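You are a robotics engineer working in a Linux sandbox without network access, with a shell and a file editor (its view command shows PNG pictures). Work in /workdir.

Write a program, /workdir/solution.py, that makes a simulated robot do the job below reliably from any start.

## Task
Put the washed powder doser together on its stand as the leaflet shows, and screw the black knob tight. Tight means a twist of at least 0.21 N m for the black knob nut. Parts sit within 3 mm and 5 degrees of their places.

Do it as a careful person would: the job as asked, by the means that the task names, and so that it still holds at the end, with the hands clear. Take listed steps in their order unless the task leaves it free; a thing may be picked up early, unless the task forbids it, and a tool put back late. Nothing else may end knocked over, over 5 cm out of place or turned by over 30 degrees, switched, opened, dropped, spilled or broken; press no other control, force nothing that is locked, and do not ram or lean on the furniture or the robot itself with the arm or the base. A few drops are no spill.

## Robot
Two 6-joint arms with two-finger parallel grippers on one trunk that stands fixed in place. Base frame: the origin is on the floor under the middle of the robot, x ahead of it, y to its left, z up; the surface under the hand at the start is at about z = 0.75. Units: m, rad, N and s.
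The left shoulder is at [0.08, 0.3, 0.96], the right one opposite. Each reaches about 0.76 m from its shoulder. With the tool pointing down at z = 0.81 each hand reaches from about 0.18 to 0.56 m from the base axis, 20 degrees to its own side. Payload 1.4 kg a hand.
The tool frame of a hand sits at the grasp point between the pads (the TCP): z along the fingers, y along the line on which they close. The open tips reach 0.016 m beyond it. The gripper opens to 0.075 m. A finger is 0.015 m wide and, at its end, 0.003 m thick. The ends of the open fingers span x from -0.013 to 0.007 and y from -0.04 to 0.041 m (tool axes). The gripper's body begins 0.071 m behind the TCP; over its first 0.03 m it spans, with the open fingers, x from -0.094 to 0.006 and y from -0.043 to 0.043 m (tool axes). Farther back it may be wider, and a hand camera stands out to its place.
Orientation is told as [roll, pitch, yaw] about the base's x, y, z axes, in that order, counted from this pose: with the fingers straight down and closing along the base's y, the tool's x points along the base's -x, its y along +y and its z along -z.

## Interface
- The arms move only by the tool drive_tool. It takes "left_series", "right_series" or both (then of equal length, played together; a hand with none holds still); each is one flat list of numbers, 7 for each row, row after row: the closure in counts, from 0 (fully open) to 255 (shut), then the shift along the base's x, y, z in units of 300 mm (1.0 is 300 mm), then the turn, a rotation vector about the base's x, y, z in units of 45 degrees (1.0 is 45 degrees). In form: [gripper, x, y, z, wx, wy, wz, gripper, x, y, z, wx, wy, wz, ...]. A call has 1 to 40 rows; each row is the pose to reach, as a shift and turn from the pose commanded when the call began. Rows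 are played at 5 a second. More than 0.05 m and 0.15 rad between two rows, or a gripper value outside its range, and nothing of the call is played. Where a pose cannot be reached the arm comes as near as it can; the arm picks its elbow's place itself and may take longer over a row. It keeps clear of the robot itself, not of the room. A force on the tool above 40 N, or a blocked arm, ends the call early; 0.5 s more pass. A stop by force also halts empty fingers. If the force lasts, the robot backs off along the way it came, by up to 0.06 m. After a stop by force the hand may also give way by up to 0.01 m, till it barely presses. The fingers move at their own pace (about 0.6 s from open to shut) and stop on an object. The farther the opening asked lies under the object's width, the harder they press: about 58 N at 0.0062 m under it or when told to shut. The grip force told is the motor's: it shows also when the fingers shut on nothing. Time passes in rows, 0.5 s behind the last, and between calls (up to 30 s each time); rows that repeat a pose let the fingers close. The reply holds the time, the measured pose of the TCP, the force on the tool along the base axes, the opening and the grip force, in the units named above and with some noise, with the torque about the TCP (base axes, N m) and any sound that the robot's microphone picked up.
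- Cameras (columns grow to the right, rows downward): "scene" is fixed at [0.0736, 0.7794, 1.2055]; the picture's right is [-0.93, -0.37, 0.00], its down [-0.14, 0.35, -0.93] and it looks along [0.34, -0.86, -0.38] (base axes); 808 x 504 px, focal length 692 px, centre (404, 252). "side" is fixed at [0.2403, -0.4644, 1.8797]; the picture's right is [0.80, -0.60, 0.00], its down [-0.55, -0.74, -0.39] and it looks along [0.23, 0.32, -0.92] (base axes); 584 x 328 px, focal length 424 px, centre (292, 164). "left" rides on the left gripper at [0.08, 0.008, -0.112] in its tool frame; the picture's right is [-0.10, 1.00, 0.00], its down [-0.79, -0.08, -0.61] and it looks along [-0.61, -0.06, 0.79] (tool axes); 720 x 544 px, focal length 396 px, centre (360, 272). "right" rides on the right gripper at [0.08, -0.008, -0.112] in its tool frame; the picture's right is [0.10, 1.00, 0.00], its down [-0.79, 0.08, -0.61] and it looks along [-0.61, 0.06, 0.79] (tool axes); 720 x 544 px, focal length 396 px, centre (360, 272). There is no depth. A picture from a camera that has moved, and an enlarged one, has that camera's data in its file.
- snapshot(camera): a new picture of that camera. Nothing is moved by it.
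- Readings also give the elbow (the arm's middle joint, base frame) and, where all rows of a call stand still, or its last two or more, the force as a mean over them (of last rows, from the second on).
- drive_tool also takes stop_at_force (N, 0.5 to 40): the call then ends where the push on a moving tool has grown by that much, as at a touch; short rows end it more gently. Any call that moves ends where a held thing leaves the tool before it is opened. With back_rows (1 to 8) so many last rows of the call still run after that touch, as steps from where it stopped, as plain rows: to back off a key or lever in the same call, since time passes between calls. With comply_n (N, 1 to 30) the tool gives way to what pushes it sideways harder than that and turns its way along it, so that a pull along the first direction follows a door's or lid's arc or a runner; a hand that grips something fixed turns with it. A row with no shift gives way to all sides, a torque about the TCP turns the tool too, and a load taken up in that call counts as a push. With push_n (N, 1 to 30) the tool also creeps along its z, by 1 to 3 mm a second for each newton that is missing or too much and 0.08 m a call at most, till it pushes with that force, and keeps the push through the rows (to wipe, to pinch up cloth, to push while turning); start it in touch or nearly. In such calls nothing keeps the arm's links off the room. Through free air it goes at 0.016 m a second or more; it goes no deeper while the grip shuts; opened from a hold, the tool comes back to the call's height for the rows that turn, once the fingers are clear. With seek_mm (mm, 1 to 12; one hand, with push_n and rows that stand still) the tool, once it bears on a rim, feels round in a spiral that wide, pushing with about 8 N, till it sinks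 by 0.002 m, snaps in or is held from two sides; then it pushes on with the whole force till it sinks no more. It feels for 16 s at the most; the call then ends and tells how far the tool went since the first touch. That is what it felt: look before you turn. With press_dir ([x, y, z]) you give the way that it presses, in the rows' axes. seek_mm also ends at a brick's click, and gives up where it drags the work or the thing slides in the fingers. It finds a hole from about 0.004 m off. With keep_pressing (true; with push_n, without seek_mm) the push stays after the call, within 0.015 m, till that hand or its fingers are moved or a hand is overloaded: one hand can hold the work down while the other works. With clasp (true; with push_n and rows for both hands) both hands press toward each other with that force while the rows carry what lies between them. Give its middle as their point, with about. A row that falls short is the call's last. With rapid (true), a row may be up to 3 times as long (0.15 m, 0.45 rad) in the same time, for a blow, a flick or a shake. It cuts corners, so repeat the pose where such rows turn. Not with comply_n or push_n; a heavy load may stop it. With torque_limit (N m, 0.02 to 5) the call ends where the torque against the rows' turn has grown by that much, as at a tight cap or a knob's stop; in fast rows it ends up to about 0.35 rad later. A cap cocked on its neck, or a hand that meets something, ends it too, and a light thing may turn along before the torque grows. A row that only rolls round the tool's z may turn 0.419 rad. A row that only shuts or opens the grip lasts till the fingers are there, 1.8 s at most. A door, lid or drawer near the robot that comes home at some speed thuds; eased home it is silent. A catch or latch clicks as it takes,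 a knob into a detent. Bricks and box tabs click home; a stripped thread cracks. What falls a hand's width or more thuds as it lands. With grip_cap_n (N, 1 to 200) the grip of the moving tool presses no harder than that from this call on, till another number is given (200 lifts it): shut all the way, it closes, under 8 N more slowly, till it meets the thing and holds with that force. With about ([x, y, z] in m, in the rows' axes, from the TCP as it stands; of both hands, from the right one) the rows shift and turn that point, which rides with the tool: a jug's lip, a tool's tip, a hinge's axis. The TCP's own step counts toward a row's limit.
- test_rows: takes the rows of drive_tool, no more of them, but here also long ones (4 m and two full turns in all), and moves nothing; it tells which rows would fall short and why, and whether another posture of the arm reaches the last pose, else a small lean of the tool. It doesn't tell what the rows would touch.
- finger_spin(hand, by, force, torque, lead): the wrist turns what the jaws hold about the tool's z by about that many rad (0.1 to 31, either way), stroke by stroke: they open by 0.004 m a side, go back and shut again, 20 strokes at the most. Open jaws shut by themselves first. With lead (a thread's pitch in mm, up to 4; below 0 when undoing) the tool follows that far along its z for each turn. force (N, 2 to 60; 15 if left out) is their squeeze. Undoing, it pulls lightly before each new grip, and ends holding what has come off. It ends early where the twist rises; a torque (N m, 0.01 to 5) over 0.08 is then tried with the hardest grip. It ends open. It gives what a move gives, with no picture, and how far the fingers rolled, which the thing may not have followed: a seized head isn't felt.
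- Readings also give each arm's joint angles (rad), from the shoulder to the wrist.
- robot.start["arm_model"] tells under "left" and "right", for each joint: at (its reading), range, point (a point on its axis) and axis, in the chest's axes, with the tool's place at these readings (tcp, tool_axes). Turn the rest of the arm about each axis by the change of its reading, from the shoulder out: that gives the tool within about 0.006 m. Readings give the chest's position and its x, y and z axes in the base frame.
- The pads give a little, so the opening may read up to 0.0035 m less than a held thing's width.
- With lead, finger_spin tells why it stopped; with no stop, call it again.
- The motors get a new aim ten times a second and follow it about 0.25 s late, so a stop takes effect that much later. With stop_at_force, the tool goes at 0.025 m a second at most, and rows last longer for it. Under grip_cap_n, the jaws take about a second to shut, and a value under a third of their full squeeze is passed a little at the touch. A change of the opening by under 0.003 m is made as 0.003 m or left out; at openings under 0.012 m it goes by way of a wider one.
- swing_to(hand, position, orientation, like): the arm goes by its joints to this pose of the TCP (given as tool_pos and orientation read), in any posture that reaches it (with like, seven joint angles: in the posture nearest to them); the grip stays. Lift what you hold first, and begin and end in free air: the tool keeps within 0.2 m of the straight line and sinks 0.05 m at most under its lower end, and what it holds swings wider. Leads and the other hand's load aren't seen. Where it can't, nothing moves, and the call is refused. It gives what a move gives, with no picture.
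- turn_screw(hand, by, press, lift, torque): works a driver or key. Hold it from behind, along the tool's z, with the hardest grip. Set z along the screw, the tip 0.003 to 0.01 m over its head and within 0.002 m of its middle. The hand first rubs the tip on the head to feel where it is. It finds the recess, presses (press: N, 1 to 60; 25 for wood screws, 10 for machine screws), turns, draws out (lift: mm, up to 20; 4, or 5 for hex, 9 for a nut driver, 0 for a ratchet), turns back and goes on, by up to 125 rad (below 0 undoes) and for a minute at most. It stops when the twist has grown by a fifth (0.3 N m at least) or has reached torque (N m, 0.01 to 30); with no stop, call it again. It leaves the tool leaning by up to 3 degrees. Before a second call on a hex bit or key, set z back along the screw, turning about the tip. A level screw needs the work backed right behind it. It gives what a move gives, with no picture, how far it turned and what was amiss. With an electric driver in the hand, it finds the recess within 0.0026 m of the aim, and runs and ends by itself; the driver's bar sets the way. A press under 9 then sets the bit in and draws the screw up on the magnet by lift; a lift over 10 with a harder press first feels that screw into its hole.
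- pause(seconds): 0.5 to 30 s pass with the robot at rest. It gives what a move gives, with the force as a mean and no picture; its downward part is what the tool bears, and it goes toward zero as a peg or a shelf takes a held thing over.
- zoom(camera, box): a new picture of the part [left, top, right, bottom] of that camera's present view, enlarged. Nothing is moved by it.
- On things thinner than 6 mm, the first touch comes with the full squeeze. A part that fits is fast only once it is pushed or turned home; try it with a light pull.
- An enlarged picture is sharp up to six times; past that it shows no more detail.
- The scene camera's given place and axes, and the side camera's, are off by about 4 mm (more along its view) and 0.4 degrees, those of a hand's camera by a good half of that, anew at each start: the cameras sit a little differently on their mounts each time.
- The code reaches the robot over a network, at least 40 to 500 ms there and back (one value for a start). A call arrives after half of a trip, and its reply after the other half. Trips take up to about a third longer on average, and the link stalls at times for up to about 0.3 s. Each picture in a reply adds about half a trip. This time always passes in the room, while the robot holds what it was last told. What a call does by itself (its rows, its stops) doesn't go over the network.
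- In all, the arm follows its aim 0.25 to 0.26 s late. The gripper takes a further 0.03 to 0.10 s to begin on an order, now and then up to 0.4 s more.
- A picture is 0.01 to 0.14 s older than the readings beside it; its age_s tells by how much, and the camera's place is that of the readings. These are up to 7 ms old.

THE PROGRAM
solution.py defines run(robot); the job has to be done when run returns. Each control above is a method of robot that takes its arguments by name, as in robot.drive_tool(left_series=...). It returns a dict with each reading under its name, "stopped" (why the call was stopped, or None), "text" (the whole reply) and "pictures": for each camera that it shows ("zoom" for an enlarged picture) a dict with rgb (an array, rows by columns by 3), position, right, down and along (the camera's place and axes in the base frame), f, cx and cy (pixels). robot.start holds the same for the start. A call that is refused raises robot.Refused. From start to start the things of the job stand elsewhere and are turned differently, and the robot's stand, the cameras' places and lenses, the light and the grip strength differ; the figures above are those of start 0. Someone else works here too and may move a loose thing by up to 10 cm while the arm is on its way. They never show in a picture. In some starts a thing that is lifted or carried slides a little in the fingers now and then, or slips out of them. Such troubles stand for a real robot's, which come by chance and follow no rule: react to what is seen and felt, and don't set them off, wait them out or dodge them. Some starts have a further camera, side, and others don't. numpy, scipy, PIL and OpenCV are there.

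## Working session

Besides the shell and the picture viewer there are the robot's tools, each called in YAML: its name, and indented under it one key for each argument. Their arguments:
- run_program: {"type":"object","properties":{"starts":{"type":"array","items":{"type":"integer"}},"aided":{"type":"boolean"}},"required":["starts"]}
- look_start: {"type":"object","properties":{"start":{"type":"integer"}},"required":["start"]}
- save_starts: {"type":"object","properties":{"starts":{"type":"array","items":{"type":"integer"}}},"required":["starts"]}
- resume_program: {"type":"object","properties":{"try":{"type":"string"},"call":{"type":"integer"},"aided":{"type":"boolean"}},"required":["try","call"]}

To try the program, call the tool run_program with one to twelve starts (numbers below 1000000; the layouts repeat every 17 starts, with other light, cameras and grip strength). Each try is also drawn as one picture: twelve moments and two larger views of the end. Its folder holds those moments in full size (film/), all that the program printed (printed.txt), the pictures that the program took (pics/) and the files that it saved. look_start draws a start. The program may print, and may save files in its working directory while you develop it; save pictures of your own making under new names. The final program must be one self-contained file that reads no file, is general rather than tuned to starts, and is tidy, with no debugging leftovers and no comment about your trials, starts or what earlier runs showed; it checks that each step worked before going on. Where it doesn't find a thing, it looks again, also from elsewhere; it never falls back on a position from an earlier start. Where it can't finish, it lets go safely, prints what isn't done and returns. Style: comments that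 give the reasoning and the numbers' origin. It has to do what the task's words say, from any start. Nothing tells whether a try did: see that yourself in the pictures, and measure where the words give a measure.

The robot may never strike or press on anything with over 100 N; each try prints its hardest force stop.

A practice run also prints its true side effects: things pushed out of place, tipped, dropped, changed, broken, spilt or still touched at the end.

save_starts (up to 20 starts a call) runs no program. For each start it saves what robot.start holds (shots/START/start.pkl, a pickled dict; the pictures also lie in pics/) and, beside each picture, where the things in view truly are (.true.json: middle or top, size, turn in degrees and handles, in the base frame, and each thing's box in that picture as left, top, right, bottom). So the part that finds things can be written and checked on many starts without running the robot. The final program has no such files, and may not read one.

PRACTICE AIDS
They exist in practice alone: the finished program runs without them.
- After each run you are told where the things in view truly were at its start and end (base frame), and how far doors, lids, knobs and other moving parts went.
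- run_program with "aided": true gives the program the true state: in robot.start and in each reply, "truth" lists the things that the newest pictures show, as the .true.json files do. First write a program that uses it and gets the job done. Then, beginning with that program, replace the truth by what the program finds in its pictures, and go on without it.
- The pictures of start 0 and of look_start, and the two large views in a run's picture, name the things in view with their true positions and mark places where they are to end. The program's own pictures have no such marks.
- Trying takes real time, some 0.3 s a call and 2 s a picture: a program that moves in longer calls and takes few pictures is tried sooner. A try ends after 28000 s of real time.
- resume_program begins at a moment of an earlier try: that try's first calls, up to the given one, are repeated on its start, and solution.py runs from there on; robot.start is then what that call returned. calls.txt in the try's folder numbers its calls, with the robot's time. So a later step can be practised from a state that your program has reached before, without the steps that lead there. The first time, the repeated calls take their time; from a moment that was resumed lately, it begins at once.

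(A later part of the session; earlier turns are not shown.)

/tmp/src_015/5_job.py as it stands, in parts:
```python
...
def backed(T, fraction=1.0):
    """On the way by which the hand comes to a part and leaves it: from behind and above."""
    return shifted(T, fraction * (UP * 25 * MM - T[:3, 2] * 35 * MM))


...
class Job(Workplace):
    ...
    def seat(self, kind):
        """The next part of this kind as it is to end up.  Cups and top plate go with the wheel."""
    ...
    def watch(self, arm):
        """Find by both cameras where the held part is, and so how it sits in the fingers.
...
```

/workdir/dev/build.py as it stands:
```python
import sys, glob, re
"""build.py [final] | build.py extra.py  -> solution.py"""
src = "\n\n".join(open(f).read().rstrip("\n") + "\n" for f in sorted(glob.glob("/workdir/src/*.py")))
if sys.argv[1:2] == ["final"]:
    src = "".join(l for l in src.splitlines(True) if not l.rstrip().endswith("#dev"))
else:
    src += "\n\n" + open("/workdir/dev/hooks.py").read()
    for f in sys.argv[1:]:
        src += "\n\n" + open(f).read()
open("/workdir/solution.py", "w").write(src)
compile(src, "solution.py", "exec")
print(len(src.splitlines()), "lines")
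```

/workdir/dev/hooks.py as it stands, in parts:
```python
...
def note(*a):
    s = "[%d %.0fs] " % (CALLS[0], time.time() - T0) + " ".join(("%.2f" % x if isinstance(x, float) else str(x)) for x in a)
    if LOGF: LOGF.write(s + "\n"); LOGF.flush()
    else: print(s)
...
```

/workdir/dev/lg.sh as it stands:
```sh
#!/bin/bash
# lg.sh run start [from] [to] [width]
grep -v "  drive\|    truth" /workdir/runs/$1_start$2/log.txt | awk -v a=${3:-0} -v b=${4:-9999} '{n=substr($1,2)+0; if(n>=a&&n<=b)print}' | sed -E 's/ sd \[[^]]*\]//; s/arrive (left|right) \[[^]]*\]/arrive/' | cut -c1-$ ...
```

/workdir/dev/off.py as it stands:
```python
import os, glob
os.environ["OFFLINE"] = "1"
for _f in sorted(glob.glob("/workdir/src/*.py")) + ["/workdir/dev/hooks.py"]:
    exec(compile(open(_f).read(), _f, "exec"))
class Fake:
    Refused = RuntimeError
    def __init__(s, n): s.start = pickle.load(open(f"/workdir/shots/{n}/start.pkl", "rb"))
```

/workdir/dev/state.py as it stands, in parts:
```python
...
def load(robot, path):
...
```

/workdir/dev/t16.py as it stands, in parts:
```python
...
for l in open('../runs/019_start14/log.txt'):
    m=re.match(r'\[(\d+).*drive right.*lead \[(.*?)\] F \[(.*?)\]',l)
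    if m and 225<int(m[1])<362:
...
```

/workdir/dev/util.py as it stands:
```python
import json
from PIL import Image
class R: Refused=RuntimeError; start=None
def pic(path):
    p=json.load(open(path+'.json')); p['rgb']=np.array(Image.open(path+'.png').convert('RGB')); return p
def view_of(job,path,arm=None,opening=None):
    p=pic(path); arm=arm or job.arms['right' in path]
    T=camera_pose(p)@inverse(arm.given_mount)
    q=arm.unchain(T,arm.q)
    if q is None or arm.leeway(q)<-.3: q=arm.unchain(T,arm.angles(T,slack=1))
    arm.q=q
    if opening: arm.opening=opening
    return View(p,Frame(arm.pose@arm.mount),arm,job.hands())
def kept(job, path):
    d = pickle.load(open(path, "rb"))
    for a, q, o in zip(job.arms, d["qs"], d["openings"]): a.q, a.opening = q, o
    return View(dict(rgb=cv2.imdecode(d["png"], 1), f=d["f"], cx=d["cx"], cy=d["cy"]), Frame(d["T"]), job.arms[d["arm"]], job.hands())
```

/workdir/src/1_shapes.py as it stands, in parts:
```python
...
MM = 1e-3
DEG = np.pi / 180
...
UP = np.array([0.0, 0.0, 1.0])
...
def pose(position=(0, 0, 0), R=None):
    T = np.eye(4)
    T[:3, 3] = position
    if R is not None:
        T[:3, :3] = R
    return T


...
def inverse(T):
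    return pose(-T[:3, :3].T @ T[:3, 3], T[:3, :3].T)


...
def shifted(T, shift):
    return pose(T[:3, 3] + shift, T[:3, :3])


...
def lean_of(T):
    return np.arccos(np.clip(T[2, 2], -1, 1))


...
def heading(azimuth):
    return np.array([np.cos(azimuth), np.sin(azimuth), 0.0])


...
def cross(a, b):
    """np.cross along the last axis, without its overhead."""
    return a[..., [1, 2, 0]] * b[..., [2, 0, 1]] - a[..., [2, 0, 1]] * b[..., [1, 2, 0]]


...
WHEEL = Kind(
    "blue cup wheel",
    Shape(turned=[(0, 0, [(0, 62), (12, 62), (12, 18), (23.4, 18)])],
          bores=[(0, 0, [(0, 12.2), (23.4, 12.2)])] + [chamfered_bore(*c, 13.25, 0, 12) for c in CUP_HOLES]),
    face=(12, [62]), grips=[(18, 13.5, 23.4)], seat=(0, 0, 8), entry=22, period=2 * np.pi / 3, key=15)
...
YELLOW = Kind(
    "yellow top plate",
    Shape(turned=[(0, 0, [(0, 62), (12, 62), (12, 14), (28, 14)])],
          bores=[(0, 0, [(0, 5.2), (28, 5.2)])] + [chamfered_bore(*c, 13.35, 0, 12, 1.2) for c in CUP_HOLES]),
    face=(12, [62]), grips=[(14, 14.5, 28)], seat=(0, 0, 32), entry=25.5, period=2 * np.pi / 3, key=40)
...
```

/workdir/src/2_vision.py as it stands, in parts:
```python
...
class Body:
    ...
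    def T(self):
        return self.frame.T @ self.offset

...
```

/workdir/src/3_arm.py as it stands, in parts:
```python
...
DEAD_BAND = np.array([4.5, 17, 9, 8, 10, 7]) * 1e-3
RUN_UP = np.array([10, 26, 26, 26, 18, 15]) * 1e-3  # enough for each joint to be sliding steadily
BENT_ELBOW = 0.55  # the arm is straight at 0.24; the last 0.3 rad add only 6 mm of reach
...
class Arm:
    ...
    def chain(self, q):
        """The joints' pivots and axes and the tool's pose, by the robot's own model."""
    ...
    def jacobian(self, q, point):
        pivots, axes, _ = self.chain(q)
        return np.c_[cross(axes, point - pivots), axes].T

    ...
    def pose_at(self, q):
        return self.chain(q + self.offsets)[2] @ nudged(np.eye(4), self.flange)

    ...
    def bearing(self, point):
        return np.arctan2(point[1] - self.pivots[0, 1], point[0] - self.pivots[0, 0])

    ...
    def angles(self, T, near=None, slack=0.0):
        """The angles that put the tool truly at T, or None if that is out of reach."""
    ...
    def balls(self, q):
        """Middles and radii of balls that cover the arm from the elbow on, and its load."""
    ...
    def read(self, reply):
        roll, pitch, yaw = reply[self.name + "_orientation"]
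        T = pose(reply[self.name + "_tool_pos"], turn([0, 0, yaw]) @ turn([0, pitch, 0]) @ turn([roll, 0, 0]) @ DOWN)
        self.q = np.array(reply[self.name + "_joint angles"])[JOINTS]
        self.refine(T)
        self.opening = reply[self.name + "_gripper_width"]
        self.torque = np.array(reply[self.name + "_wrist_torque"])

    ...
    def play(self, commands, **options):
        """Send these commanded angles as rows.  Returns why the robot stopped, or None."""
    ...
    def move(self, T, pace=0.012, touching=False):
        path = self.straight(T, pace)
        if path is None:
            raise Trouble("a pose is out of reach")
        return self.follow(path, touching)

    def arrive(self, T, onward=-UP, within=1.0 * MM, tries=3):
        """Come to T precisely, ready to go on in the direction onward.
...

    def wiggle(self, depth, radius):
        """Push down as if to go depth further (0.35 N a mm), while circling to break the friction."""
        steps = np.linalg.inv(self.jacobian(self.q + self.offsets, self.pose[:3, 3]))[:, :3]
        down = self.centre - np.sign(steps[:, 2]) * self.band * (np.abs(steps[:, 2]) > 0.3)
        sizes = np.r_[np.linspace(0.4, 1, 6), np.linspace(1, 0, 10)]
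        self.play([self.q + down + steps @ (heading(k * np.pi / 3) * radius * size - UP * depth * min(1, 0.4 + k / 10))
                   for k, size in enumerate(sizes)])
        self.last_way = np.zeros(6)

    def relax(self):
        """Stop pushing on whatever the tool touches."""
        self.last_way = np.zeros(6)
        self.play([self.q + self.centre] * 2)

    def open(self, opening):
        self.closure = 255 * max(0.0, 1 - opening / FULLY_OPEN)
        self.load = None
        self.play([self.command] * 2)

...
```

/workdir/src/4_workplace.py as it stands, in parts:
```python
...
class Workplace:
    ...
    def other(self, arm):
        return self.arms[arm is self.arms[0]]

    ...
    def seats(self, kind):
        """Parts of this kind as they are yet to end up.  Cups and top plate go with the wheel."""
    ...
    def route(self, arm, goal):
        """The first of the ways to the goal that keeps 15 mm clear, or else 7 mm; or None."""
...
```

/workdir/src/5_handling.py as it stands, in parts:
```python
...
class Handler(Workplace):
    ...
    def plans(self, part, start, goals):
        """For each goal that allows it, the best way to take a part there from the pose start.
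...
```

```bash
cd /workdir && python3 - <<'EOF'
import re
p='src/3_arm.py'; s=open(p).read()
old=s[s.index("    def wiggle(self, depth, radius):"):s.index("    def relax(self):")]
new='''    def wiggle(self, point, push, radius=2.5 * MM):
        """Press a point of the load straight down with this force, while circling to break the friction.

        A command that just lies deeper won't do: the wrist is so soft that it would push along the fingers.
        """
        J = self.jacobian(self.q + self.offsets, point)
        steps = np.linalg.inv(J)[:, :3]
        start = self.q + self.centre - np.sign(steps[:, 2]) * self.band * (np.abs(steps[:, 2]) > 0.3)
        sizes = np.r_[np.linspace(0.4, 1, 4), np.linspace(1, 0, 10)]
        self.play([start + steps @ heading(k * np.pi / 3) * radius * size - J[2] / STIFFNESS * push * min(1, 0.4 + k / 8)
                   for k, size in enumerate(sizes)])
        self.last_way = np.zeros(6)

'''
s=s.replace(old,new)
s=s.replace("RUN_UP = np","STIFFNESS = np.array([80, 80, 80, 10, 10, 10])  # N m a rad, measured by pushing against the stand\nRUN_UP = np")
open(p,'w').write(s)
EOF
cat > dev/r9.py <<'EOF'
import traceback
def run(robot):
    job = load(robot, "/workdir/runs/020_start14/state_lined.pkl")
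    try:
        arm = job.arms[1]; part = arm.load; seat = job.seats(YELLOW)[0]
        seat.offset = pickle.load(open("/workdir/runs/020_start14/seat.pkl", "rb"))
        above = lambda h: shifted(seat.T, UP * (YELLOW.entry + h)) @ inverse(arm.grasp)
        height = lambda: (arm.pose @ arm.grasp - seat.T)[2, 3]
        out = heading(arm.bearing(seat.T[:3, 3])); side = cross(UP, out)
        def see(tag):
            job.watch(arm); d = (part.T - seat.T)[:3, 3]
            note("SEE", tag, "out %.1f side %.1f h %.1f lean %.1f" % (d @ out * 1000, d @ side * 1000, d[2] * 1000, lean_of(part.T) / DEG))
        for o, s in ((1.2, 0), (2, 0), (-1.5, 0), (0, 1.7), (1, -1.5), (2.5, 0), (-2.5, 0), (0, -2.5)):
            arm.arrive(shifted(above(5 * MM), (out * o + side * s) * MM), tries=2)
            see("before")
            arm.move(shifted(arm.pose, UP * (.0205 - height())), pace=0.005, touching=True)
            see("slid")
            if height() > .022:
                arm.wiggle(part.T[:3, 3], 2.5); see("wiggled")
            arm.move(shifted(arm.pose, UP * (YELLOW.entry + 8 * MM - height())))
    except Exception:
        note(traceback.format_exc()); print(traceback.format_exc()[-300:])
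EOF
python3 dev/build.py dev/state.py dev/r9.py
```

```text
2122 lines
```

resume_program:
  try: "020_start14"
  call: 222

```text
start 14: the program ran to its end; ended at 693 s after 84 calls; force stops 0; side effects: pd cover is still touched; picture: runs/021_start14/film.png
truly, at the start (base frame, m): outlet spout middle [0.359, 0.153, 0.772], turned -63.0 degrees; white wear plate middle [0.549, 0.249, 0.765], turned -44.0 degrees; blue cup wheel middle [0.442, 0.32, 0.762], turned -73.0 degrees; measuring cup middle [0.412, -0.041, 0.768], turned -90.0 degrees; measuring cup middle [0.491, -0.182, 0.768], turned -101.0 degrees; measuring cup middle [0.455, -0.293, 0.768], turned -96.0 degrees; yellow top plate middle [0.622, -0.187, 0.764], turned -102.0 degrees; powder hopper middle [0.6, -0.375, 0.791], turned -5.0 degrees; black knob nut middle [0.406, 0.091, 0.761], turned 125.0 degrees; berry powder tub middle [0.666, 0.404, 0.806], turned -82.0 degrees; orange powder tub middle [0.69, 0.282, 0.806], turned -94.0 degrees; leaflet middle [0.793, -0.254, 0.899], turned -79.0 degrees
truly, at the end (base frame, m): outlet spout middle [0.542, 0.023, 0.821], turned -94.0 degrees; white wear plate middle [0.581, 0.031, 0.85], turned -79.0 degrees; blue cup wheel middle [0.581, 0.031, 0.855], turned -79.0 degrees; measuring cup middle [0.595, 0.069, 0.861], turned -100.0 degrees; measuring cup middle [0.607, 0.0, 0.861], turned -90.0 degrees; measuring cup middle [0.543, 0.024, 0.861], turned -67.0 degrees; yellow top plate middle [0.581, 0.03, 0.909], turned -79.0 degrees; powder hopper middle [0.6, -0.375, 0.791], turned -5.0 degrees; black knob nut middle [0.406, 0.091, 0.761], turned 125.0 degrees; orange powder tub middle [0.69, 0.282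, 0.806], turned -94.0 degrees; berry powder tub middle [0.666, 0.404, 0.806], turned -82.0 degrees; leaflet middle [0.793, -0.254, 0.899], turned -79.0 degrees
```

```bash
cd /workdir; grep -h "SEE\|Trace\|Error" runs/021_start14/log.txt | cut -c1-120
```

```text
[225 107s] SEE before out 1.0 side -0.4 h 27.5 lean 0.2
[228 117s] SEE slid out -0.1 side -0.5 h 22.9 lean 0.5
[231 129s] SEE wiggled out -0.8 side -0.1 h 15.0 lean 0.9
[236 148s] SEE before out 3.5 side 1.2 h 31.2 lean 0.3
[239 159s] SEE slid out 8.4 side 1.3 h 25.4 lean 0.6
[242 174s] SEE wiggled out 6.0 side 1.3 h 25.3 lean 0.3
[246 190s] SEE before out -2.3 side -0.4 h 29.9 lean 0.1
[249 200s] SEE slid out -1.0 side -0.3 h 25.1 lean 0.2
[252 221s] SEE wiggled out -0.8 side -0.1 h 9.0 lean 1.2
[257 256s] SEE before out -0.9 side 2.6 h 33.7 lean 0.2
[260 266s] SEE slid out 1.2 side 1.2 h 24.0 lean 0.3
[263 312s] SEE wiggled out -0.8 side -0.1 h 9.8 lean 1.0
[267 347s] SEE before out 0.2 side 0.5 h 27.6 lean 0.3
[270 356s] SEE slid out 0.0 side -0.0 h 22.5 lean 0.7
[273 369s] SEE wiggled out -0.7 side -0.0 h 14.8 lean 1.5
[277 383s] SEE before out 1.6 side 0.4 h 30.4 lean 0.2
[280 393s] SEE slid out 2.0 side 0.4 h 24.5 lean 0.1
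[283 407s] SEE wiggled out -0.7 side -0.1 h 14.8 lean 1.2
[288 428s] SEE before out -3.8 side 1.5 h 30.2 lean 0.2
[291 436s] SEE slid out -1.5 side 1.5 h 23.8 lean 0.6
[294 451s] SEE wiggled out -0.7 side -0.1 h 12.0 lean 0.2
[299 467s] SEE before out -0.4 side -1.8 h 24.2 lean 0.6
[302 481s] SEE slid out -0.1 side -1.4 h 23.7 lean 0.7
[305 494s] SEE wiggled out -0.6 side 0.1 h 15.8 lean 0.8
```

```bash
cd /workdir && grep -v "    truth" runs/019_start8/log.txt | awk '/TIGHTEN/{f=1} f{n=substr($1,2)+0; if(n<=632)print}' | sed -E 's/ sd \[[^]]*\]//; s/ [0-9]+s\]/]/; s/   drive right//' | cut -c1-150 | awk 'NR<14 || NR>95' | head -110
```

```text
[446] TIGHTEN right 60.00 74.34 85.00
[447] 2 t=788 [ 585.2 -177.8  962.9] w=45.8 lead [ 13.1 -71.3 -14.7  49.1  53.4  22.4] F [0.8 0.4 0.3] Mz 0.01  
[448] 13 t=791 [ 592.8 -197.5  938.4] w=45.8 lead [-14.6 -60.2  23.7 -15.5   0.2  28.3] F [0.6 0.4 0.4] Mz -0.07  
[449] 6 t=793 [ 608.2 -186.4  909.3] w=45.8 lead [ -6.8 -60.3  16.0 -30.7  13.2  36.3] F [-1.8  0.4 -0.6] Mz 0.01  
[450] 8 t=795 [ 619.8 -193.8  916.1] w=45.8 lead [-25.3 -58.6  45.9 -25.7 -50.6  43.8] F [-1.4  1.0 -0.7] Mz 0.01  
[451] measure black knob nut [86.0 40.0 58.6] yaw -50.3 lean 0.3 moved [   0.0    0.0    0.2    3.1    4.7 1919.9] [(0.69, 148), (0.86, 116), (0.0, 0)
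[451] LEFT 7.25 7.41
[452] 3 t=798 [ 617.8 -193.5  914.9] w=30.6 lead [-24.9 -66.9  59.1 -48.8 -44.7  57.5] F [-2.3  0.4 -0.5] Mz 0.02  
[453] 14 t=801 [ 609.9 -180.3  912.0] w=30.6 lead [  3.9 -47.1  -4.9  39.8  44.0  58.8] F [ 1.2 -0.7 -0.5] Mz 0.07  
[454] 2 t=802 [ 609.1 -177.9  909.6] w=46.6 lead [  2.2 -50.4  -3.3  31.4  42.0   9.8] F [-1.8  0.2  0.4] Mz 0.02  
[455] 14 t=806 [ 618.9 -193.2  914.0] w=46.6 lead [-25.7 -66.5  57.3 -34.8 -48.0  52.7] F [-2.9  1.0  0.2] Mz 0.00  
[456] 3 t=808 [ 617.8 -193.4  912.0] w=31.0 lead [-25.3 -64.0  46.0 -30.0 -48.4  50.9] F [-1.1  0.3 -0.2] Mz 0.02  
[457] 14 t=811 [ 609.7 -179.2  909.4] w=31.0 lead [  3.7 -52.0  -2.0  44.9  45.5  50.5] F [-1.7 -2.1  1.0] Mz 0.03  
[536] 3 t=1002 [ 618.1 -193.5  902.7] w=30.2 lead [-24.1 -74.6  55.8 -29.6 -48.9  61.0] F [ 2.0 -1.1  1.8] Mz 0.03  
[537] 14 t=1005 [ 609.6 -179.7  901.6] w=30.6 lead [  5.7 -60.1   8.5  45.8  44.6  64.2] F [ 1.6 -0.4  0.4] Mz 0.11  
[538] 2 t=1006 [ 609.7 -177.5  901.7] w=45.6 lead [  5.1 -59.5   8.0  45.1  43.9  16.1] F [ 0.2 -0.6 -1.3] Mz 0.02  
[539] 14 t=1010 [ 616.5 -192.8  904.6] w=45.6 lead [-25.7 -77.4  73.3 -51.2 -49.0  61.4] F [-5.3  0.2 -1.4] Mz -0.03  
[540] 3 t=1012 [ 618.2 -193.8  905.0] w=30.9 lead [-24.7 -68.6  56.1 -27.1 -53.1  56.2] F [0.2 1.5 0.5] Mz 0.06  
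[541] 14 t=1015 [ 609.1 -179.9  903.7] w=30.9 lead [  5.8 -55.7   1.0  54.8  48.9  75.2] F [ 2.8  0.8 -0.8] Mz 0.10  
[542] 2 t=1016 [ 607.7 -178.9  901.7] w=45.9 lead [  7.4 -56.0   3.9  36.7  49.0  19.0] F [-0.8  0.1 -0.6] Mz 0.06  
[543] 14 t=1020 [ 618.2 -193.5  910.1] w=45.9 lead [-25.1 -65.5  64.1 -36.0 -49.6  55.6] F [0.4 0.0 1.1] Mz -0.02  
[544] 3 t=1021 [ 618.3 -193.5  909.9] w=31.0 lead [-24.4 -72.0  74.9 -45.9 -45.8  61.9] F [-2.7  0.2 -0.9] Mz 0.02  
[545] 14 t=1025 [ 609.9 -179.6  908.3] w=31.0 lead [  4.2 -45.4   4.4  53.0  40.1  60.9] F [-0.1  0.0  0.4] Mz 0.07  
[546] 2 t=1026 [ 606.9 -178.8  903.5] w=46.1 lead [  3.4 -47.8   3.0  34.8  36.5  16.1] F [-1.6 -0.2  0.0] Mz 0.02  
[547] 14 t=1030 [ 617.9 -193.4  906.5] w=46.1 lead [-24.6 -70.7  65.5 -32.5 -47.2  48.6] F [0.8 0.4 0.8] Mz 0.02  
[548] measure black knob nut [86.0 40.0 51.8] yaw -50.3 lean 0.2 moved [   0.0    0.0   -0.0    2.8    2.9 1919.9] [(0.68, 150), (0.59, 170), (0.0, 0)
[548] LEFT 0.70 0.66
[549] 3 t=1032 [ 618.1 -194.6  904.5] w=31.0 lead [-24.2 -76.8  74.1 -44.8 -53.3  67.4] F [-1.0  0.2  0.6] Mz 0.03  
[550] 14 t=1036 [ 608.6 -179.8  902.8] w=31.4 lead [  4.7 -53.7   3.3  52.7  44.2  60.6] F [ 0.7 -0.1  0.3] Mz 0.11  
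[551] 2 t=1037 [ 606.4 -178.7  899.2] w=46.4 lead [  4.2 -55.9   4.5  35.3  42.3  17.0] F [-0.5 -0.1  0.0] Mz 0.04  
[552] 14 t=1040 [ 614.4 -194.3  906.5] w=46.4 lead [-22.6 -57.1  41.2 -30.1 -44.2  60.3] F [-4.6  0.5 -0.1] Mz -0.05  
[553] measure black knob nut [85.9 40.0 51.5] yaw -50.3 lean 0.2 moved [  -0.0    0.1    0.0    1.6    3.0 1919.9] [(0.72, 150), (0.89, 240), (0.0, 0)
[553] LEFT 0.37 0.39
[554] 3 t=1042 [ 617.3 -195.6  904.9] w=31.0 lead [-21.5 -65.0  50.6 -24.8 -49.9  61.5] F [ 1.9 -1.6  1.2] Mz 0.00  
[555] 4 t=1044 [ 615.1 -192.4  905.0] w=31.0 lead [-12.3 -98.4  58.4 -48.2 -16.3  77.3] F [ 4.2 -0.7  1.7] Mz 0.06  
[556] 4 t=1045 [ 613.7 -191.5  904.8] w=31.0 lead [-11.5 -97.8  53.5 -38.1 -12.2  72.3] F [ 3.6 -0.2  1.5] Mz -0.02  
[557] 4 t=1047 [ 612.0 -190.5  904.1] w=31.0 lead [-11.6 -94.9  41.5 -20.8 -13.6  64.6] F [ 2.3  0.8 -0.7] Mz 0.02  
[558] 4 t=1048 [ 611.1 -189.3  904.5] w=31.0 lead [ -9.3 -99.1  48.2 -24.5  -3.2  68.6] F [ 2.0 -0.8  0.6] Mz -0.01  
[559] 4 t=1050 [ 610.1 -188.2  903.9] w=30.9 lead [ -7.4 -98.9  38.3  -5.7   1.1  61.7] F [ 2.8  0.8 -0.4] Mz 0.02  
[560] 4 t=1051 [ 609.4 -187.2  904.1] w=30.9 lead [  -2.5 -101.3   44.2  -13.3   18.1   71.1] F [ 2.0  0.6 -1.5] Mz 0.03  
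[561] 4 t=1052 [ 608.5 -185.7  904.3] w=30.9 lead [ -2.2 -98.0  38.6  -8.0  18.4  68.9] F [ 3.5  1.7 -2.2] Mz 0.03  
[562] 4 t=1054 [ 608.3 -184.8  904.1] w=31.0 lead [  1.5 -95.9  29.1   7.2  27.7  69.5] F [ 2.4  0.7 -0.1] Mz 0.01  
[563] 4 t=1055 [ 607.7 -182.8  903.0] w=31.0 lead [  4.5 -56.6   4.1  45.3  41.8  71.0] F [-3.7 -0.2  0.0] Mz 0.08  
[564] 4 t=1057 [ 606.6 -180.9  903.1] w=30.6 lead [  5.1 -47.6  -4.5  43.6  46.5  59.5] F [-4.1 -0.8  2.3] Mz 0.09  
[565] 4 t=1058 [ 607.3 -179.8  903.5] w=30.6 lead [  6.4 -42.6  -3.5  35.5  50.6  64.1] F [-2.2 -0.5  2.8] Mz 0.25  
[566] 2 t=1059 [ 607.3 -178.1  898.7] w=45.6 lead [  7.1 -52.2  -3.2  35.7  51.6  16.8] F [-1.7 -0.2  0.4] Mz 0.00  
[567] 14 t=1063 [ 617.1 -192.2  905.5] w=45.6 lead [-25.9 -63.3  49.1 -25.5 -46.1  50.4] F [-3.8  0.8 -1.2] Mz -0.04  
[568] measure black knob nut [85.9 40.0 51.3] yaw -50.3 lean 0.3 moved [  -0.0    0.1    0.1    2.2    6.5 1919.9] [(0.76, 150), (0.79, 236), (0.0, 0)
[568] LEFT 0.10 0.18
[569] 3 t=1065 [ 618.4 -192.8  905.3] w=30.7 lead [-25.9 -57.8  37.4  -8.8 -51.0  49.6] F [-0.7  0.7  1.3] Mz 0.05  
[570] 4 t=1066 [ 616.5 -191.5  905.0] w=30.7 lead [ -13.4 -102.3   59.4  -37.0   -8.9   77.2] F [ 3.2  1.6 -0.7] Mz 0.12  
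[571] 4 t=1068 [ 615.2 -188.6  905.3] w=31.0 lead [ -16.0 -101.3   52.9  -23.1   -2.8   81.5] F [ 9.5 -0.4 -1.7] Mz 0.42  
[572] 4 t=1069 [ 616.0 -187.1  904.9] w=31.0 lead [ -16.1 -105.6   48.4    2.3   -1.1   72.6] F [ 8.4  1.2 -1.8] Mz 0.30  
[573] 4 t=1071 [ 616.4 -186.8  904.7] w=30.6 lead [ -12.5 -111.2   47.8   18.0    4.4   66.3] F [ 8.2  2.3 -3.1] Mz 0.22  
[574] 4 t=1072 [ 614.8 -185.8  904.8] w=30.2 lead [  -7.1 -114.8   55.2    6.5   23.4   74.6] F [ 6.1  1.7 -2.0] Mz 0.23  
[575] 4 t=1074 [ 613.8 -185.0  904.4] w=30.4 lead [  -1.9 -113.3   38.0   36.2   38.1   80.9] F [ 7.0  1.4 -1.7] Mz 0.40  
[576] 4 t=1075 [ 613.2 -184.2  904.3] w=30.6 lead [   1.3 -111.8   37.4   33.3   42.9   80.9] F [ 6.1  0.4 -2.9] Mz 0.36  
[577] 4 t=1077 [ 612.9 -183.3  904.7] w=31.0 lead [   5.1 -108.6   37.6   28.2   50.2   77.6] F [ 6.4  1.5 -2.4] Mz 0.32  
[578] 4 t=1078 [ 612.4 -182.3  904.2] w=30.7 lead [  7.5 -68.2  22.3  46.4  53.5  72.1] F [ 1.1 -0.7  0.0] Mz 0.13  
[579] 4 t=1080 [ 610.7 -181.2  904.3] w=30.6 lead [  9.1 -56.3   7.8  50.3  60.2  76.3] F [-0.4 -1.2 -0.3] Mz 0.29  
[580] 4 t=1081 [ 611.8 -179.9  904.3] w=30.9 lead [ 11.0 -50.5   0.2  59.4  70.1  93.1] F [ 1.9 -0.5 -0.8] Mz 0.39  
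[581] 2 t=1082 [ 611.8 -177.5  903.6] w=45.9 lead [  8.8 -52.4  -0.3  58.9  58.0  18.3] F [-1.4 -0.7  0.5] Mz 0.03  
[582] 14 t=1086 [ 617.3 -194.6  907.7] w=45.9 lead [-23.8 -64.8  62.3 -42.0 -50.3  60.7] F [-2.5  0.7  0.4] Mz 0.01  
[583] measure black knob nut [86.0 40.0 51.3] yaw -50.3 lean 0.3 moved [   0.0    0.0    0.2    4.4    3.8 1919.9] [(0.69, 148), (0.58, 173), (0.0, 0)
[583] LEFT 0 0.17
[584] 3 t=1088 [ 617.7 -194.8  908.3] w=30.9 lead [-21.4 -59.8  49.5 -26.8 -40.8  60.2] F [0.4 0.1 1.0] Mz 0.03  
[585] 4 t=1089 [ 614.9 -191.9  908.0] w=30.7 lead [-12.2 -92.5  58.3 -47.2 -11.9  78.0] F [ 3.8 -1.4  0.9] Mz 0.09  
[586] 4 t=1090 [ 613.0 -192.2  907.7] w=30.1 lead [ -9.0 -89.2  47.7 -33.5  -6.1  77.3] F [ 3.3 -1.4  0.6] Mz 0.19  
[587] 4 t=1092 [ 610.9 -192.8  907.9] w=30.2 lead [ -3.6 -91.2  53.5 -45.5   9.6  99.1] F [ 4.1 -2.2  1.2] Mz 0.28  
[588] 4 t=1093 [ 607.8 -192.7  907.0] w=30.1 lead [  1.1 -88.0  44.0 -37.6  14.9  70.8] F [-0.9 -2.5  1.9] Mz 0.08  
[589] 4 t=1095 [ 605.2 -192.3  906.6] w=29.1 lead [  6.4 -85.7  42.6 -44.5  29.1  69.9] F [-3.3 -3.3  2.4] Mz 0.22  
[590] 4 t=1097 [ 602.8 -191.2  906.5] w=29.1 lead [ 10.4 -80.2  33.8 -40.2  43.1  70.7] F [-5.8 -3.5  2.6] Mz 0.32  
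[591] 4 t=1099 [ 599.3 -189.1  906.3] w=27.0 lead [ 11.4 -70.2  25.5 -48.1  44.1  37.5] F [-6.9 -2.7  4.6] Mz 0.05  
[592] 4 t=1100 [ 597.5 -187.3  905.5] w=26.2 lead [ 18.1 -29.3  20.6 -53.8  72.4  39.9] F [-18.0  -5.6  12.0] Mz 0.22  
[593] 4 t=1102 [ 594.2 -183.0  904.4] w=22.4 lead [  2.6 -19.3   2.0 -46.9  37.1  13.0] F [-18.6  -2.5  11.3] Mz -0.11  
[594] 4 t=1103 [ 587.3 -181.9  893.9] w=0.0 lead [ 36.9 -10.0 -38.8 -31.4 179.8  74.6] F [-0.2  0.2  0.6] Mz 0.02 stopped in row 2 (right hand): the h
[595] 5 t=1104 [ 590.4 -181.1  895.0] w=0.0 lead [ -18.8  -44.1   46.7 -137.0  -12.8   60.5] F [-12.7  -0.7   4.4] Mz -0.01  
[596] 2 t=1106 [ 585.7 -200.0  897.0] w=45.6 lead [ -11.6  -36.6   48.5 -175.5  -91.2   77.4] F [-16.9  -2.2  10.8] Mz 0.29  
[597] 15 t=1109 [ 618.4 -198.2  912.4] w=46.4 lead [-19.1  12.9 -74.2  89.5 -64.2  41.4] F [-3.6  0.7  0.2] Mz 0.00  
[598] measure black knob nut [86.0 40.0 51.3] yaw -50.3 lean 0.2 moved [   0.0   -0.0    0.2    4.2    2.3 1919.9] [(0.67, 148), (0.73, 170), (0.0, 0)
[598] LEFT 0 0.18
[599] 3 t=1112 [ 616.5 -197.5  912.0] w=30.7 lead [-19.1   8.7 -66.6  72.9 -59.2  42.4] F [-1.3  0.0  1.5] Mz -0.23  
[600] 4 t=1113 [ 613.3 -195.5  911.6] w=29.9 lead [ -5.7 -36.7 -19.4  12.2 -31.8  62.4] F [ 0.6 -2.5  3.3] Mz 0.14  
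[601] 4 t=1114 [ 612.5 -193.9  911.4] w=29.9 lead [ -5.3 -47.5   0.3  -6.1 -19.4  82.2] F [-0.4 -3.1  3.0] Mz 0.19  
[602] 4 t=1116 [ 612.3 -192.2  911.1] w=30.1 lead [ -6.0 -54.6  15.8 -21.7 -12.8 101.5] F [-0.6 -2.4  1.4] Mz 0.33  
[603] 4 t=1117 [ 609.8 -191.8  911.2] w=30.2 lead [ -7.0 -50.2  19.1 -38.3 -22.9  84.4] F [-5.1 -3.5  4.2] Mz 0.07  
[604] 4 t=1119 [ 597.2 -198.5  916.7] w=0.0 lead [  12.7  -17.0   23.2 -126.3   -1.1   67.8] F [1.6 0.6 0.7] Mz 0.00 stopped in row 4 (right hand): th
[605] 4 t=1120 [ 598.5 -196.0  916.6] w=0.0 lead [   8.4  -15.1   16.7 -106.5  -10.7   56.6] F [-17.3  -7.3  10.9] Mz 0.05  
[606] 4 t=1122 [ 597.7 -194.6  916.7] w=0.0 lead [   4.0  -12.2   21.5 -119.6  -20.6   63.1] F [-17.9  -5.3  12.7] Mz 0.05  
[607] 4 t=1123 [ 597.2 -192.0  915.8] w=0.0 lead [  -7.8   20.7   29.6 -132.5  -47.5   71.9] F [-25.9  -6.2  19.1] Mz 0.06  
[608] 4 t=1125 [ 596.6 -190.2  916.2] w=0.0 lead [ -14.4   21.2   15.2 -106.5  -64.0   74.6] F [-19.3  -4.0  13.0] Mz 0.00  
[609] 4 t=1126 [ 597.4 -190.4  915.9] w=0.0 lead [ -21.0    7.3   34.8 -122.8  -94.9   79.4] F [-21.6  -2.4  14.1] Mz -0.04  
[610] 4 t=1128 [ 597.2 -188.7  916.0] w=0.0 lead [ -22.2    1.0   38.2 -121.6  -96.7   81.6] F [-20.2  -1.8  13.0] Mz 0.01  
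[611] 2 t=1129 [ 591.3 -208.3  919.3] w=44.6 lead [ -13.4   10.6   39.6 -163.0 -176.2   88.1] F [-23.0  -4.0  17.5] Mz 0.32  
[612] 15 t=1133 [ 618.8 -201.2  904.4] w=45.9 lead [  -7.0   19.7 -113.9  138.6  -56.2    9.1] F [-1.4  0.0 -0.4] Mz -0.03  
[613] measure black knob nut [86.0 40.0 51.0] yaw -50.3 lean 0.4 moved [  -0.0    0.0   -0.1    0.3    7.4 1919.9] [(0.59, 166), (0.91, 330), (0.0, 0)
[614] 3 t=1135 [ 614.6 -199.2  904.0] w=29.0 lead [  -8.4   19.8 -114.4  119.5  -46.8   10.4] F [-2.8 -0.3 -0.1] Mz 0.04  
[615] 4 t=1136 [ 611.9 -199.4  904.6] w=28.5 lead [  8.3 -31.1 -58.6  40.9 -31.7  59.1] F [-1.3 -4.8  1.6] Mz 0.31  
[616] 4 t=1138 [ 605.6 -203.0  903.4] w=21.4 lead [ 13.9 -32.9 -35.7 -21.9 -41.3  50.6] F [-4.0 -6.1  3.1] Mz 0.14  
[617] 4 t=1140 [ 596.1 -209.2  890.5] w=0.0 lead [  31.8  -73.4   31.4 -164.8   -3.9  129.9] F [-1.8  0.7  0.0] Mz -0.03 stopped in row 3 (right hand)
[618] 5 t=1141 [ 603.0 -204.2  894.5] w=0.0 lead [ 19.4 -42.1 -40.9 -19.1 -39.2  41.9] F [-3.4 -4.4  2.1] Mz 0.02  
[619] 4 t=1143 [ 602.1 -202.7  894.1] w=0.0 lead [ 16.6 -42.0 -33.2 -33.3 -42.2  50.7] F [-6.6 -4.7  2.5] Mz 0.05  
[620] 4 t=1144 [ 601.5 -201.6  894.1] w=0.0 lead [ 15.5 -45.2 -13.9 -64.0 -43.4  55.3] F [-8.2 -6.1  5.9] Mz 0.07  
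[621] 4 t=1146 [ 601.2 -200.1  894.2] w=0.0 lead [ 10.5 -45.1  -9.1 -71.3 -53.6  67.5] F [-8.1 -5.8  5.0] Mz 0.03  
[622] 4 t=1147 [ 601.4 -198.6  893.3] w=0.0 lead [  3.4 -47.3 -17.2 -51.1 -75.3  66.0] F [-7.7 -3.6  4.9] Mz 0.03  
[623] 4 t=1148 [ 600.9 -197.6  892.1] w=0.0 lead [  0.7 -18.3 -19.9 -40.7 -83.3  71.9] F [-11.8  -4.0   4.9] Mz 0.05  
[624] 4 t=1150 [ 604.1 -198.5  891.5] w=0.0 lead [  3.2 -34.2  -5.8 -35.4 -94.3  71.9] F [-6.9 -3.3  3.3] Mz 0.05  
[625] 4 t=1151 [ 610.0 -198.3  898.1] w=0.0 lead [  7.4 -45.0  22.9 -38.1 -98.5  78.7] F [-8.6 -4.0  4.1] Mz 0.07  
[626] 2 t=1153 [ 603.1 -219.4  902.2] w=45.0 lead [  15.9  -34.9   26.4  -86.5 -187.8   86.7] F [-14.9  -7.0   9.5] Mz 0.30  
[627] 16 t=1157 [ 634.3 -215.9  918.5] w=45.9 lead [  18.6   56.0 -146.1  230.9  -84.1   11.4] F [-0.2 -2.0  0.6] Mz -0.01  
```

```bash
cd /workdir && grep "drive right" runs/019_start8/log.txt | sed -E 's/ [0-9]+s\]/]/; s/   drive right//; s/ Mz [-0-9.]+//' | awk '{n=substr($1,2)+0; if((n>=108&&n<=130) || (NR%9==0 && n<450) || /reach/)print}' | cut -c1-330; dev/lg.sh 019 8 108 142 | grep -v arrive | cut -c1-170
```

```text
[29] 2 t=80 [ 367.7 -432.2  980.6] w=48.0 lead [-2.3 -6.0 -2.0 -3.4 -5.4 -4.6] F [-0.1 -0.1 -0.6]  
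[44] 7 t=110 [536.6 -98.4 894.8] w=32.6 lead [ -2.6  14.5  -4.4 -13.9  -6.3   8.5] F [0.1 1.1 0.3]  
[61] 2 t=134 [ 525.0 -101.3  909.8] w=39.7 lead [  1.2 -20.5 -14.4  15.6   7.6  -1.2] F [-0.9 -0.6 -0.5]  
[77] 7 t=170 [571.4 -98.3 924.8] w=23.4 lead [ -6.9  13.0  -6.4 -19.6  -8.4   8.2] F [ 0.8 -0.2 -0.8]  
[94] 7 t=196 [572.7 -98.5 922.3] w=22.9 lead [ -5.0   8.2   4.2 -28.8  -9.2   7.0] F [-0.1  0.5 -0.2]  
[107] 2 t=213 [572.6 -98.9 859.2] w=37.9 lead [ -0.5  -7.9  -7.2 -14.9  -1.1   0.1] F [ 0.2  0.3 -0.5]  
[108] 12 t=216 [ 546.9 -105.6  909.0] w=37.9 lead [  6.0 -19.1   6.6  13.6   9.8   5.7] F [ 2.5 -0.5 -1.0]  
[111] 2 t=222 [ 546.1 -106.1  909.5] w=49.9 lead [  5.4 -18.2   7.9  11.0   6.3   5.3] F [ 2.1  0.0 -0.7]  
[112] 25 t=225 [468.3  39.1 882.1] w=49.9 lead [ 219.2  507.8 -765.7  413.2  -48.0    1.6] F [-0.4 -2.0  0.1]  right hand out of reach, approached as far as the arm can: row 14 (row 14: the arm would meet the other arm; short by 0.024 m and 0.052 rad)
[114] 10 t=226 [468.3  39.2 882.0] w=49.9 lead [ 212.9  569.1 -823.0  370.5  -30.7    0.3] F [-1.3 -1.8  0.5]  right hand out of reach, approached as far as the arm can: row 1 (row 1: the arm would meet the other arm; short by 0.046 m and 0.07 rad)
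[116] 10 t=227 [468.3  39.2 882.0] w=49.9 lead [ 216.3  555.5 -817.4  380.4  -24.8    6.2] F [-1.3 -1.0  0.9]  right hand out of reach, approached as far as the arm can: row 1 (row 1: the arm would meet the other arm; short by 0.043 m and 0.07 rad)
[118] 10 t=228 [468.3  39.2 882.0] w=49.9 lead [ 217.9  547.8 -814.0  386.0  -22.7    7.9] F [-1.1 -1.6 -0.4]  right hand out of reach, approached as far as the arm can: row 1 (row 1: the arm would meet the other arm; short by 0.043 m and 0.07 rad)
[120] 10 t=230 [468.3  39.2 882.0] w=49.9 lead [ 219.4  541.8 -810.7  389.8  -19.6   10.4] F [-1.8 -1.1  0.1]  right hand out of reach, approached as far as the arm can: row 1 (row 1: the arm would meet the other arm; short by 0.044 m and 0.07 rad)
[122] 28 t=231 [468.3  39.2 882.0] w=49.9 lead [ 225.3  667.6 -946.1  424.7  -21.9   12.2] F [-0.6  0.1  0.3]  right hand out of reach, approached as far as the arm can: row 1 (row 1: the arm would meet the other arm; short by 0.004 m and 0.0 rad)
[124] 11 t=232 [468.3  39.2 882.0] w=49.9 lead [ 217.4  666.9 -945.1  424.6  -20.1    9.6] F [-1.1 -1.7  1.7]  right hand out of reach, approached as far as the arm can: row 1 (row 1: the arm would meet the other arm; short by 0.04 m and 0.052 rad)
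[126] 11 t=233 [468.3  39.2 882.0] w=49.9 lead [ 220.5  652.7 -938.4  414.7  -14.9   14.1] F [-0.7 -1.3  0.1]  right hand out of reach, approached as far as the arm can: row 1 (row 1: the arm would meet the other arm; short by 0.044 m and 0.052 rad)
[128] 13 t=236 [438.9  24.6 924.6] w=49.9 lead [  4.7 -81.2  14.5  17.0  34.5  13.0] F [1.1 1.0 0.7]  
[156] 3 t=288 [449.0 217.0 784.3] w=34.6 lead [  2.8 -98.7 127.9 -58.0  38.8   1.8] F [-0.8 -0.9  1.7]  
[170] 6 t=318 [574.9 -99.6 891.8] w=34.4 lead [ -3.6 -70.0  33.7 -38.1  24.7  20.6] F [-1.9 -0.1  1.8]  
[187] 7 t=344 [573.4 -99.6 897.2] w=34.4 lead [ -5.0 -73.9  27.5 -39.5  21.8  20.2] F [0.0 1.1 0.4]  
[204] 2 t=379 [ 550.6 -107.3  931.2] w=39.5 lead [  6.1 -87.9  14.7  23.9  38.8  15.6] F [ 1.3  0.5 -0.7]  
[220] 8 t=414 [597.9 -61.3 904.3] w=24.5 lead [ -1.4 -78.4  64.6 -49.0  16.7  18.9] F [-0.9 -0.7 -0.2]  
[237] 15 t=446 [ 387.4 -198.8  834.8] w=39.5 lead [ -20.5 -138.3   22.1   45.0   10.2   18.8] F [ 0.2 -0.3 -0.4]  
[253] 7 t=470 [ 595.8 -129.7  903.2] w=25.1 lead [  2.3 -77.7  44.1 -28.8  31.4   6.3] F [-0.7 -0.6 -0.3]  
[270] 2 t=497 [ 579.0 -135.4  953.2] w=41.1 lead [ -0.4 -82.2  -4.4  20.1  24.6  13.4] F [ 0.4 -0.1 -0.1]  
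[285] 7 t=523 [ 532.5 -101.3  913.4] w=24.6 lead [ -3.0 -70.2  36.7 -16.6  20.8  23.3] F [-0.7 -0.2  0.2]  
[300] 13 t=544 [ 523.8 -101.1  950.7] w=39.7 lead [  3.5 -80.5 -12.0  23.1  30.1  20.6] F [-1.0 -0.4 -0.6]  
[315] 8 t=574 [579.2 -97.8 934.1] w=26.7 lead [ -1.5 -65.1  13.5 -19.9  29.0  19.7] F [-0.8 -1.0 -1.2]  
[334] 6 t=596 [577.6 -97.6 924.8] w=26.6 lead [ -1.5 -64.3  14.9 -24.0  32.2  19.6] F [ 0.7  0.0 -1.0]  
[349] 7 t=623 [ 477.5 -479.3  842.2] w=74.6 lead [ -0.7 -58.5 -19.9  31.6  40.1  -4.7] F [-1.3 -0.2  1.3]  
[365] 8 t=651 [615.2 -96.6 977.4] w=72.5 lead [ -1.6 -62.1  16.4 -36.1  20.7  10.2] F [ 0.0  0.1 -0.9]  
[384] 16 t=677 [614.6 -97.3 966.6] w=72.5 lead [ -3.8 -85.0  25.0 -52.4  11.4  21.3] F [-1.5  0.9 -2.0]  
[401] 2 t=708 [613.1 -97.8 955.7] w=72.6 lead [ -3.3 -75.4   9.9 -38.6  16.2  24.2] F [-2.0  0.2 -2.4]  
[417] 3 t=734 [409.1 -83.7 771.2] w=30.7 lead [  -0.1 -114.2   50.0   -0.0   21.1   27.3] F [-0.3 -0.6 -0.1]  
[433] 7 t=762 [ 616.8 -188.9  925.4] w=30.7 lead [-12.6 -66.3  51.3 -38.0 -15.6  41.8] F [-0.9 -1.0 -0.4]  
[448] 13 t=791 [ 592.8 -197.5  938.4] w=45.8 lead [-14.6 -60.2  23.7 -15.5   0.2  28.3] F [0.6 0.4 0.4]  
[110 396s] measure white wear plate [0.1 0.5 0.3] yaw 0.0 lean 0.1 moved [-0.1  0.2 -0.1 -2.5  3.3 -1.8] [(0.92, 804), (0.91, 837), (0.7, 285)] [array([-0.7,  0.5, -0.1, 
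[110 396s] SEATED white wear plate [ 0.5 -0.1  0.3 -0.3 -1.5  0.5] 0.92
[110 396s] CHECKPOINT 2 call 110
[110 400s] PLAN blue cup wheel 0.90 right [18.0 13.5 23.4] tilt 45.00 from [457.4 220.5 749.8] yaw 41.2 lean 0.4 to [579.6 -96.8 843.0] yaw 30.3 lean 0.0
[113 411s] recheck blue cup wheel [456.1 221.2 752.1] yaw 40.6 lean 0.4 was [457.4 220.5 749.8] yaw 41.2 lean 0.4 0.85 302.25
[115 413s] recheck blue cup wheel [456.2 221.4 752.1] yaw 40.5 lean 0.5 was [456.1 221.2 752.1] yaw 40.6 lean 0.4 0.84 302.31
[117 416s] recheck blue cup wheel [456.2 221.5 752.1] yaw 40.6 lean 0.5 was [456.2 221.4 752.1] yaw 40.5 lean 0.5 0.84 302.28
[119 418s] recheck blue cup wheel [456.2 221.4 752.1] yaw 40.5 lean 0.5 was [456.2 221.5 752.1] yaw 40.6 lean 0.5 0.84 302.28
[121 420s] recheck blue cup wheel [456.2 221.5 752.1] yaw 40.7 lean 0.5 was [456.2 221.4 752.1] yaw 40.5 lean 0.5 0.84 302.27
[123 423s] recheck blue cup wheel [456.2 221.4 752.1] yaw 40.6 lean 0.5 was [456.2 221.5 752.1] yaw 40.7 lean 0.5 0.84 302.29
[123 423s] grasp miss [ -16.9  176.4 -100.7]
[125 425s] recheck blue cup wheel [456.2 221.4 752.1] yaw 40.6 lean 0.5 was [456.2 221.4 752.1] yaw 40.6 lean 0.5 0.83 302.29
[125 425s] grasp miss [ -16.8  176.5 -100.7]
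[127 428s] recheck blue cup wheel [456.2 221.5 752.1] yaw 40.6 lean 0.5 was [456.2 221.4 752.1] yaw 40.6 lean 0.5 0.83 302.26
[127 428s] grasp miss [ -16.8  176.5 -100.7]
[128 431s] TROUBLE the right hand can't get round the blue cup wheel
[128 438s] PLAN blue cup wheel 0.96 left [18.0 13.5 23.4] tilt 50.00 from [456.2 221.5 752.1] yaw 40.6 lean 0.5 to [579.6 -96.8 843.0] yaw 30.3 lean 0.0
[131 449s] recheck blue cup wheel [458.5 219.2 748.6] yaw 41.9 lean 0.4 was [456.2 221.5 752.1] yaw 40.6 lean 0.5 0.88 470.49
[133 452s] recheck blue cup wheel [458.0 216.9 748.2] yaw 41.7 lean 0.5 was [458.5 219.2 748.6] yaw 41.9 lean 0.4 0.93 569.98
[135 455s] recheck blue cup wheel [457.9 216.2 747.9] yaw 41.5 lean 0.4 was [458.0 216.9 748.2] yaw 41.7 lean 0.5 0.93 476.92
[135 455s] grasp miss [-0.5  0.2  0.6]
[140 469s] TROUBLE the blue cup wheel slipped out of the fingers
[140 469s] CHECKPOINT lost140 call 140
```

```bash
cd /workdir/dev && cat > a7.py <<'EOF'
import re,glob,numpy as np
np.set_printoptions(precision=1,suppress=True,linewidth=200)
for d in sorted(glob.glob('../runs/01[569]_*')):
    for name in ('left','right'):
        rows=[];ev=[]
        for l in open(d+'/log.txt'):
            m=re.match(r'\[(\d+).*drive (\w+) (\d+).*lead \[(.*?)\] F \[(.*?)\] Mz \S+ (.*)',l)
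            if m and m[2]==name:
                if m[6].strip() and ('stopped' in m[6] or 'reach' in m[6]): ev.append((len(rows),m[1],np.sign(np.array(m[4].split(),float)),m[6].strip()[:90]))
                elif m[3] in('7','8'): rows.append(np.array(m[4].split(),float))
        rows=np.array(rows)
        for k,c,s,t in ev[:1]:
            if k>3 and len(rows)>k+3:
                mid=lambda r:(np.percentile(r,10,axis=0)+np.percentile(r,90,axis=0))/2
                print(d[8:],name,c,len(ev),s,'shift',mid(rows[k:])-mid(rows[:k]),t)
EOF
python3 a7.py
cat > t17.py <<'EOF'
exec(open('off.py').read()); exec(open('state.py').read()); exec(open('util.py').read())
job=load(R(),'../runs/019_start8/state_2.pkl')
part=next(p for p in job.loose if p.kind is WHEEL); seat=job.seats(WHEEL)[0]
plan=next(job.plans(part,part.T,[seat.T])); arm=plan.arm; other=job.other(arm); arm.opening=.05
path=job.route(arm,arm.angles(backed(part.T@plan.hold),slack=.045))
print(other.pose[:3,3]*1000, other.chain(other.q)[0]*1000)
for q in path:
    a,b=arm.balls(q),other.balls(other.q); D=np.linalg.norm(a[0][:,None]-b[0],axis=2)-a[1][:,None]-b[1]
    print(arm.pose_at(q)[:3,3]*1000, '%.0f'%(D.min()*1000), np.unravel_index(D.argmin(),D.shape))
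EOF
python3 t17.py
```

```text
015_start19 right 65 3 [ 1. -1.  1. -1.  1. -1.] shift [  0.8 -10.5   2.9 -14.3   0.1   2.2] stopped in row 7 (right hand): the held thing left the tool; the commanded pose is now the
016_start10 right 149 36 [ 1.  1.  1. -1.  1.  1.] shift [ -54.   -80.5 -123.2   33.9  -89.3  -70.6] right hand out of reach, approached as far as the arm can: row 5 (row 5: the arm would mee
016_start12 left 101 1 [ 1.  1. -1.  1.  1.  1.] shift [ -0.2   0.3   4.8 -14.3   4.2  -0.6] stopped in row 8 (left hand): the held thing left the tool; the commanded pose is now the 
016_start13 left 107 2 [ 1.  1. -1.  1.  1.  1.] shift [ -4.6 -10.2   4.9 -16.8  -7.    2.4] stopped in row 15 (left hand): the held thing left the tool; the commanded pose is now the
019_start12 right 187 1 [ 1.  1. -1.  1.  1.  1.] shift [  0.   15.8  -4.1 -18.4  -0.5  -0.2] stopped in row 5 (right hand): the held thing left the tool; the commanded pose is now the
019_start19 right 148 1 [ 1.  1. -1.  1.  1.  1.] shift [-0.4 -3.3 -4.7  1.3 -1.1  2.7] stopped in row 7 (right hand): the held thing left the tool; the commanded pose is now the
019_start8 right 112 13 [ 1.  1. -1.  1. -1.  1.] shift [ -8.6 -40.4 -43.7  73.  -19.5  13.3] right hand out of reach, approached as far as the arm can: row 14 (row 14: the arm would m
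[ 512.6   39.5 1046.8] [[  59.9  300.0  919.1]
 [  77.9  291.2  960.0]
 [ 235.4  214.4 1157.4]
 [ 440.8  114.3 1264.3]
 [ 506.6   82.2 1223.3]
 [ 486.0   76.3 1174.9]]
[ 537.1 -109.6  909.4] 65 (np.int64(13), np.int64(8))
[ 517.9 -117.2  909.4] 71 (np.int64(13), np.int64(8))
[ 498.8 -124.9  909.4] 80 (np.int64(13), np.int64(8))
[ 490.1 -128.3  909.4] 84 (np.int64(13), np.int64(8))
[ 490.4 -124.7  908.8] 81 (np.int64(13), np.int64(8))
[ 491.1 -114.4  907.3] 72 (np.int64(13), np.int64(8))
[491.5 -98.3 904.8] 60 (np.int64(13), np.int64(8))
[491.1 -77.5 901.4] 44 (np.int64(13), np.int64(8))
[489.0 -53.0 897.2] 29 (np.int64(13), np.int64(8))
[484.8 -25.9 892.3] 18 (np.int64(13), np.int64(8))
[478.1   2.5 886.7] 16 (np.int64(13), np.int64(8))
[468.9  31.1 880.7] 18 (np.int64(12), np.int64(8))
[457.7  58.5 874.5] 15 (np.int64(6), np.int64(10))
[445.0  83.6 868.4] 17 (np.int64(6), np.int64(10))
[431.9 105.6 862.6] 26 (np.int64(6), np.int64(10))
[419.6 123.7 857.6] 38 (np.int64(6), np.int64(10))
[409.2 137.3 853.6] 49 (np.int64(6), np.int64(10))
[402.2 145.8 850.9] 55 (np.int64(6), np.int64(16))
[399.7 148.8 850.0] 55 (np.int64(6), np.int64(16))
[405.3 156.3 846.8] 48 (np.int64(6), np.int64(16))
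[417.8 172.7 839.6] 36 (np.int64(6), np.int64(16))
[430.2 189.2 832.5] 27 (np.int64(6), np.int64(16))
[435.9 196.7 829.3] 24 (np.int64(6), np.int64(16))
```

```bash
cd /workdir && grep -h "left the tool" runs/019_start12/log.txt | cut -c150-520; grep -h "stopped in" runs/0*/log.txt | grep -v "left the tool" | cut -c130-420 | head -3; grep -n "112" runs/019_start8/calls.txt | head -3 | cut -c1-300; ls runs/019_start8 | grep -v "^ov_\|^view_\|^state_"; ls runs/019_start8/pics | wc -l
```

```text
ped in row 5 (right hand): the held thing left the tool; the commanded pose is now the measured one stopped in row 5 (right hand): the held thing left the tool; the commanded pose is now the measured one
] Mz 0.00 stopped in row 11 (right hand): the arm was blocked; the commanded pose is now the measured one stops so far: 1 | stopped in row 11 (right hand): the arm was blocked; the commanded pose is now the measured one
] Mz 0.00 stopped in row 6 (right hand): the arm was blocked; the commanded pose is now the measured one stops so far: 2 | stopped in row 6 (right hand): the arm was blocked; the commanded pose is now the measured one
 Mz -0.01 stopped in row 10 (right hand): the arm was blocked; the commanded pose is now the measured one stops so far: 1 | stopped in row 10 (right hand): the arm was blocked; the commanded pose is now the measured one
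112:112 225.2 s drive_tool
605:605 1120.4 s drive_tool
606:606 1121.8 s drive_tool
calls.txt
film
film.png
log.txt
pics
printed.txt
solution.py
508
```

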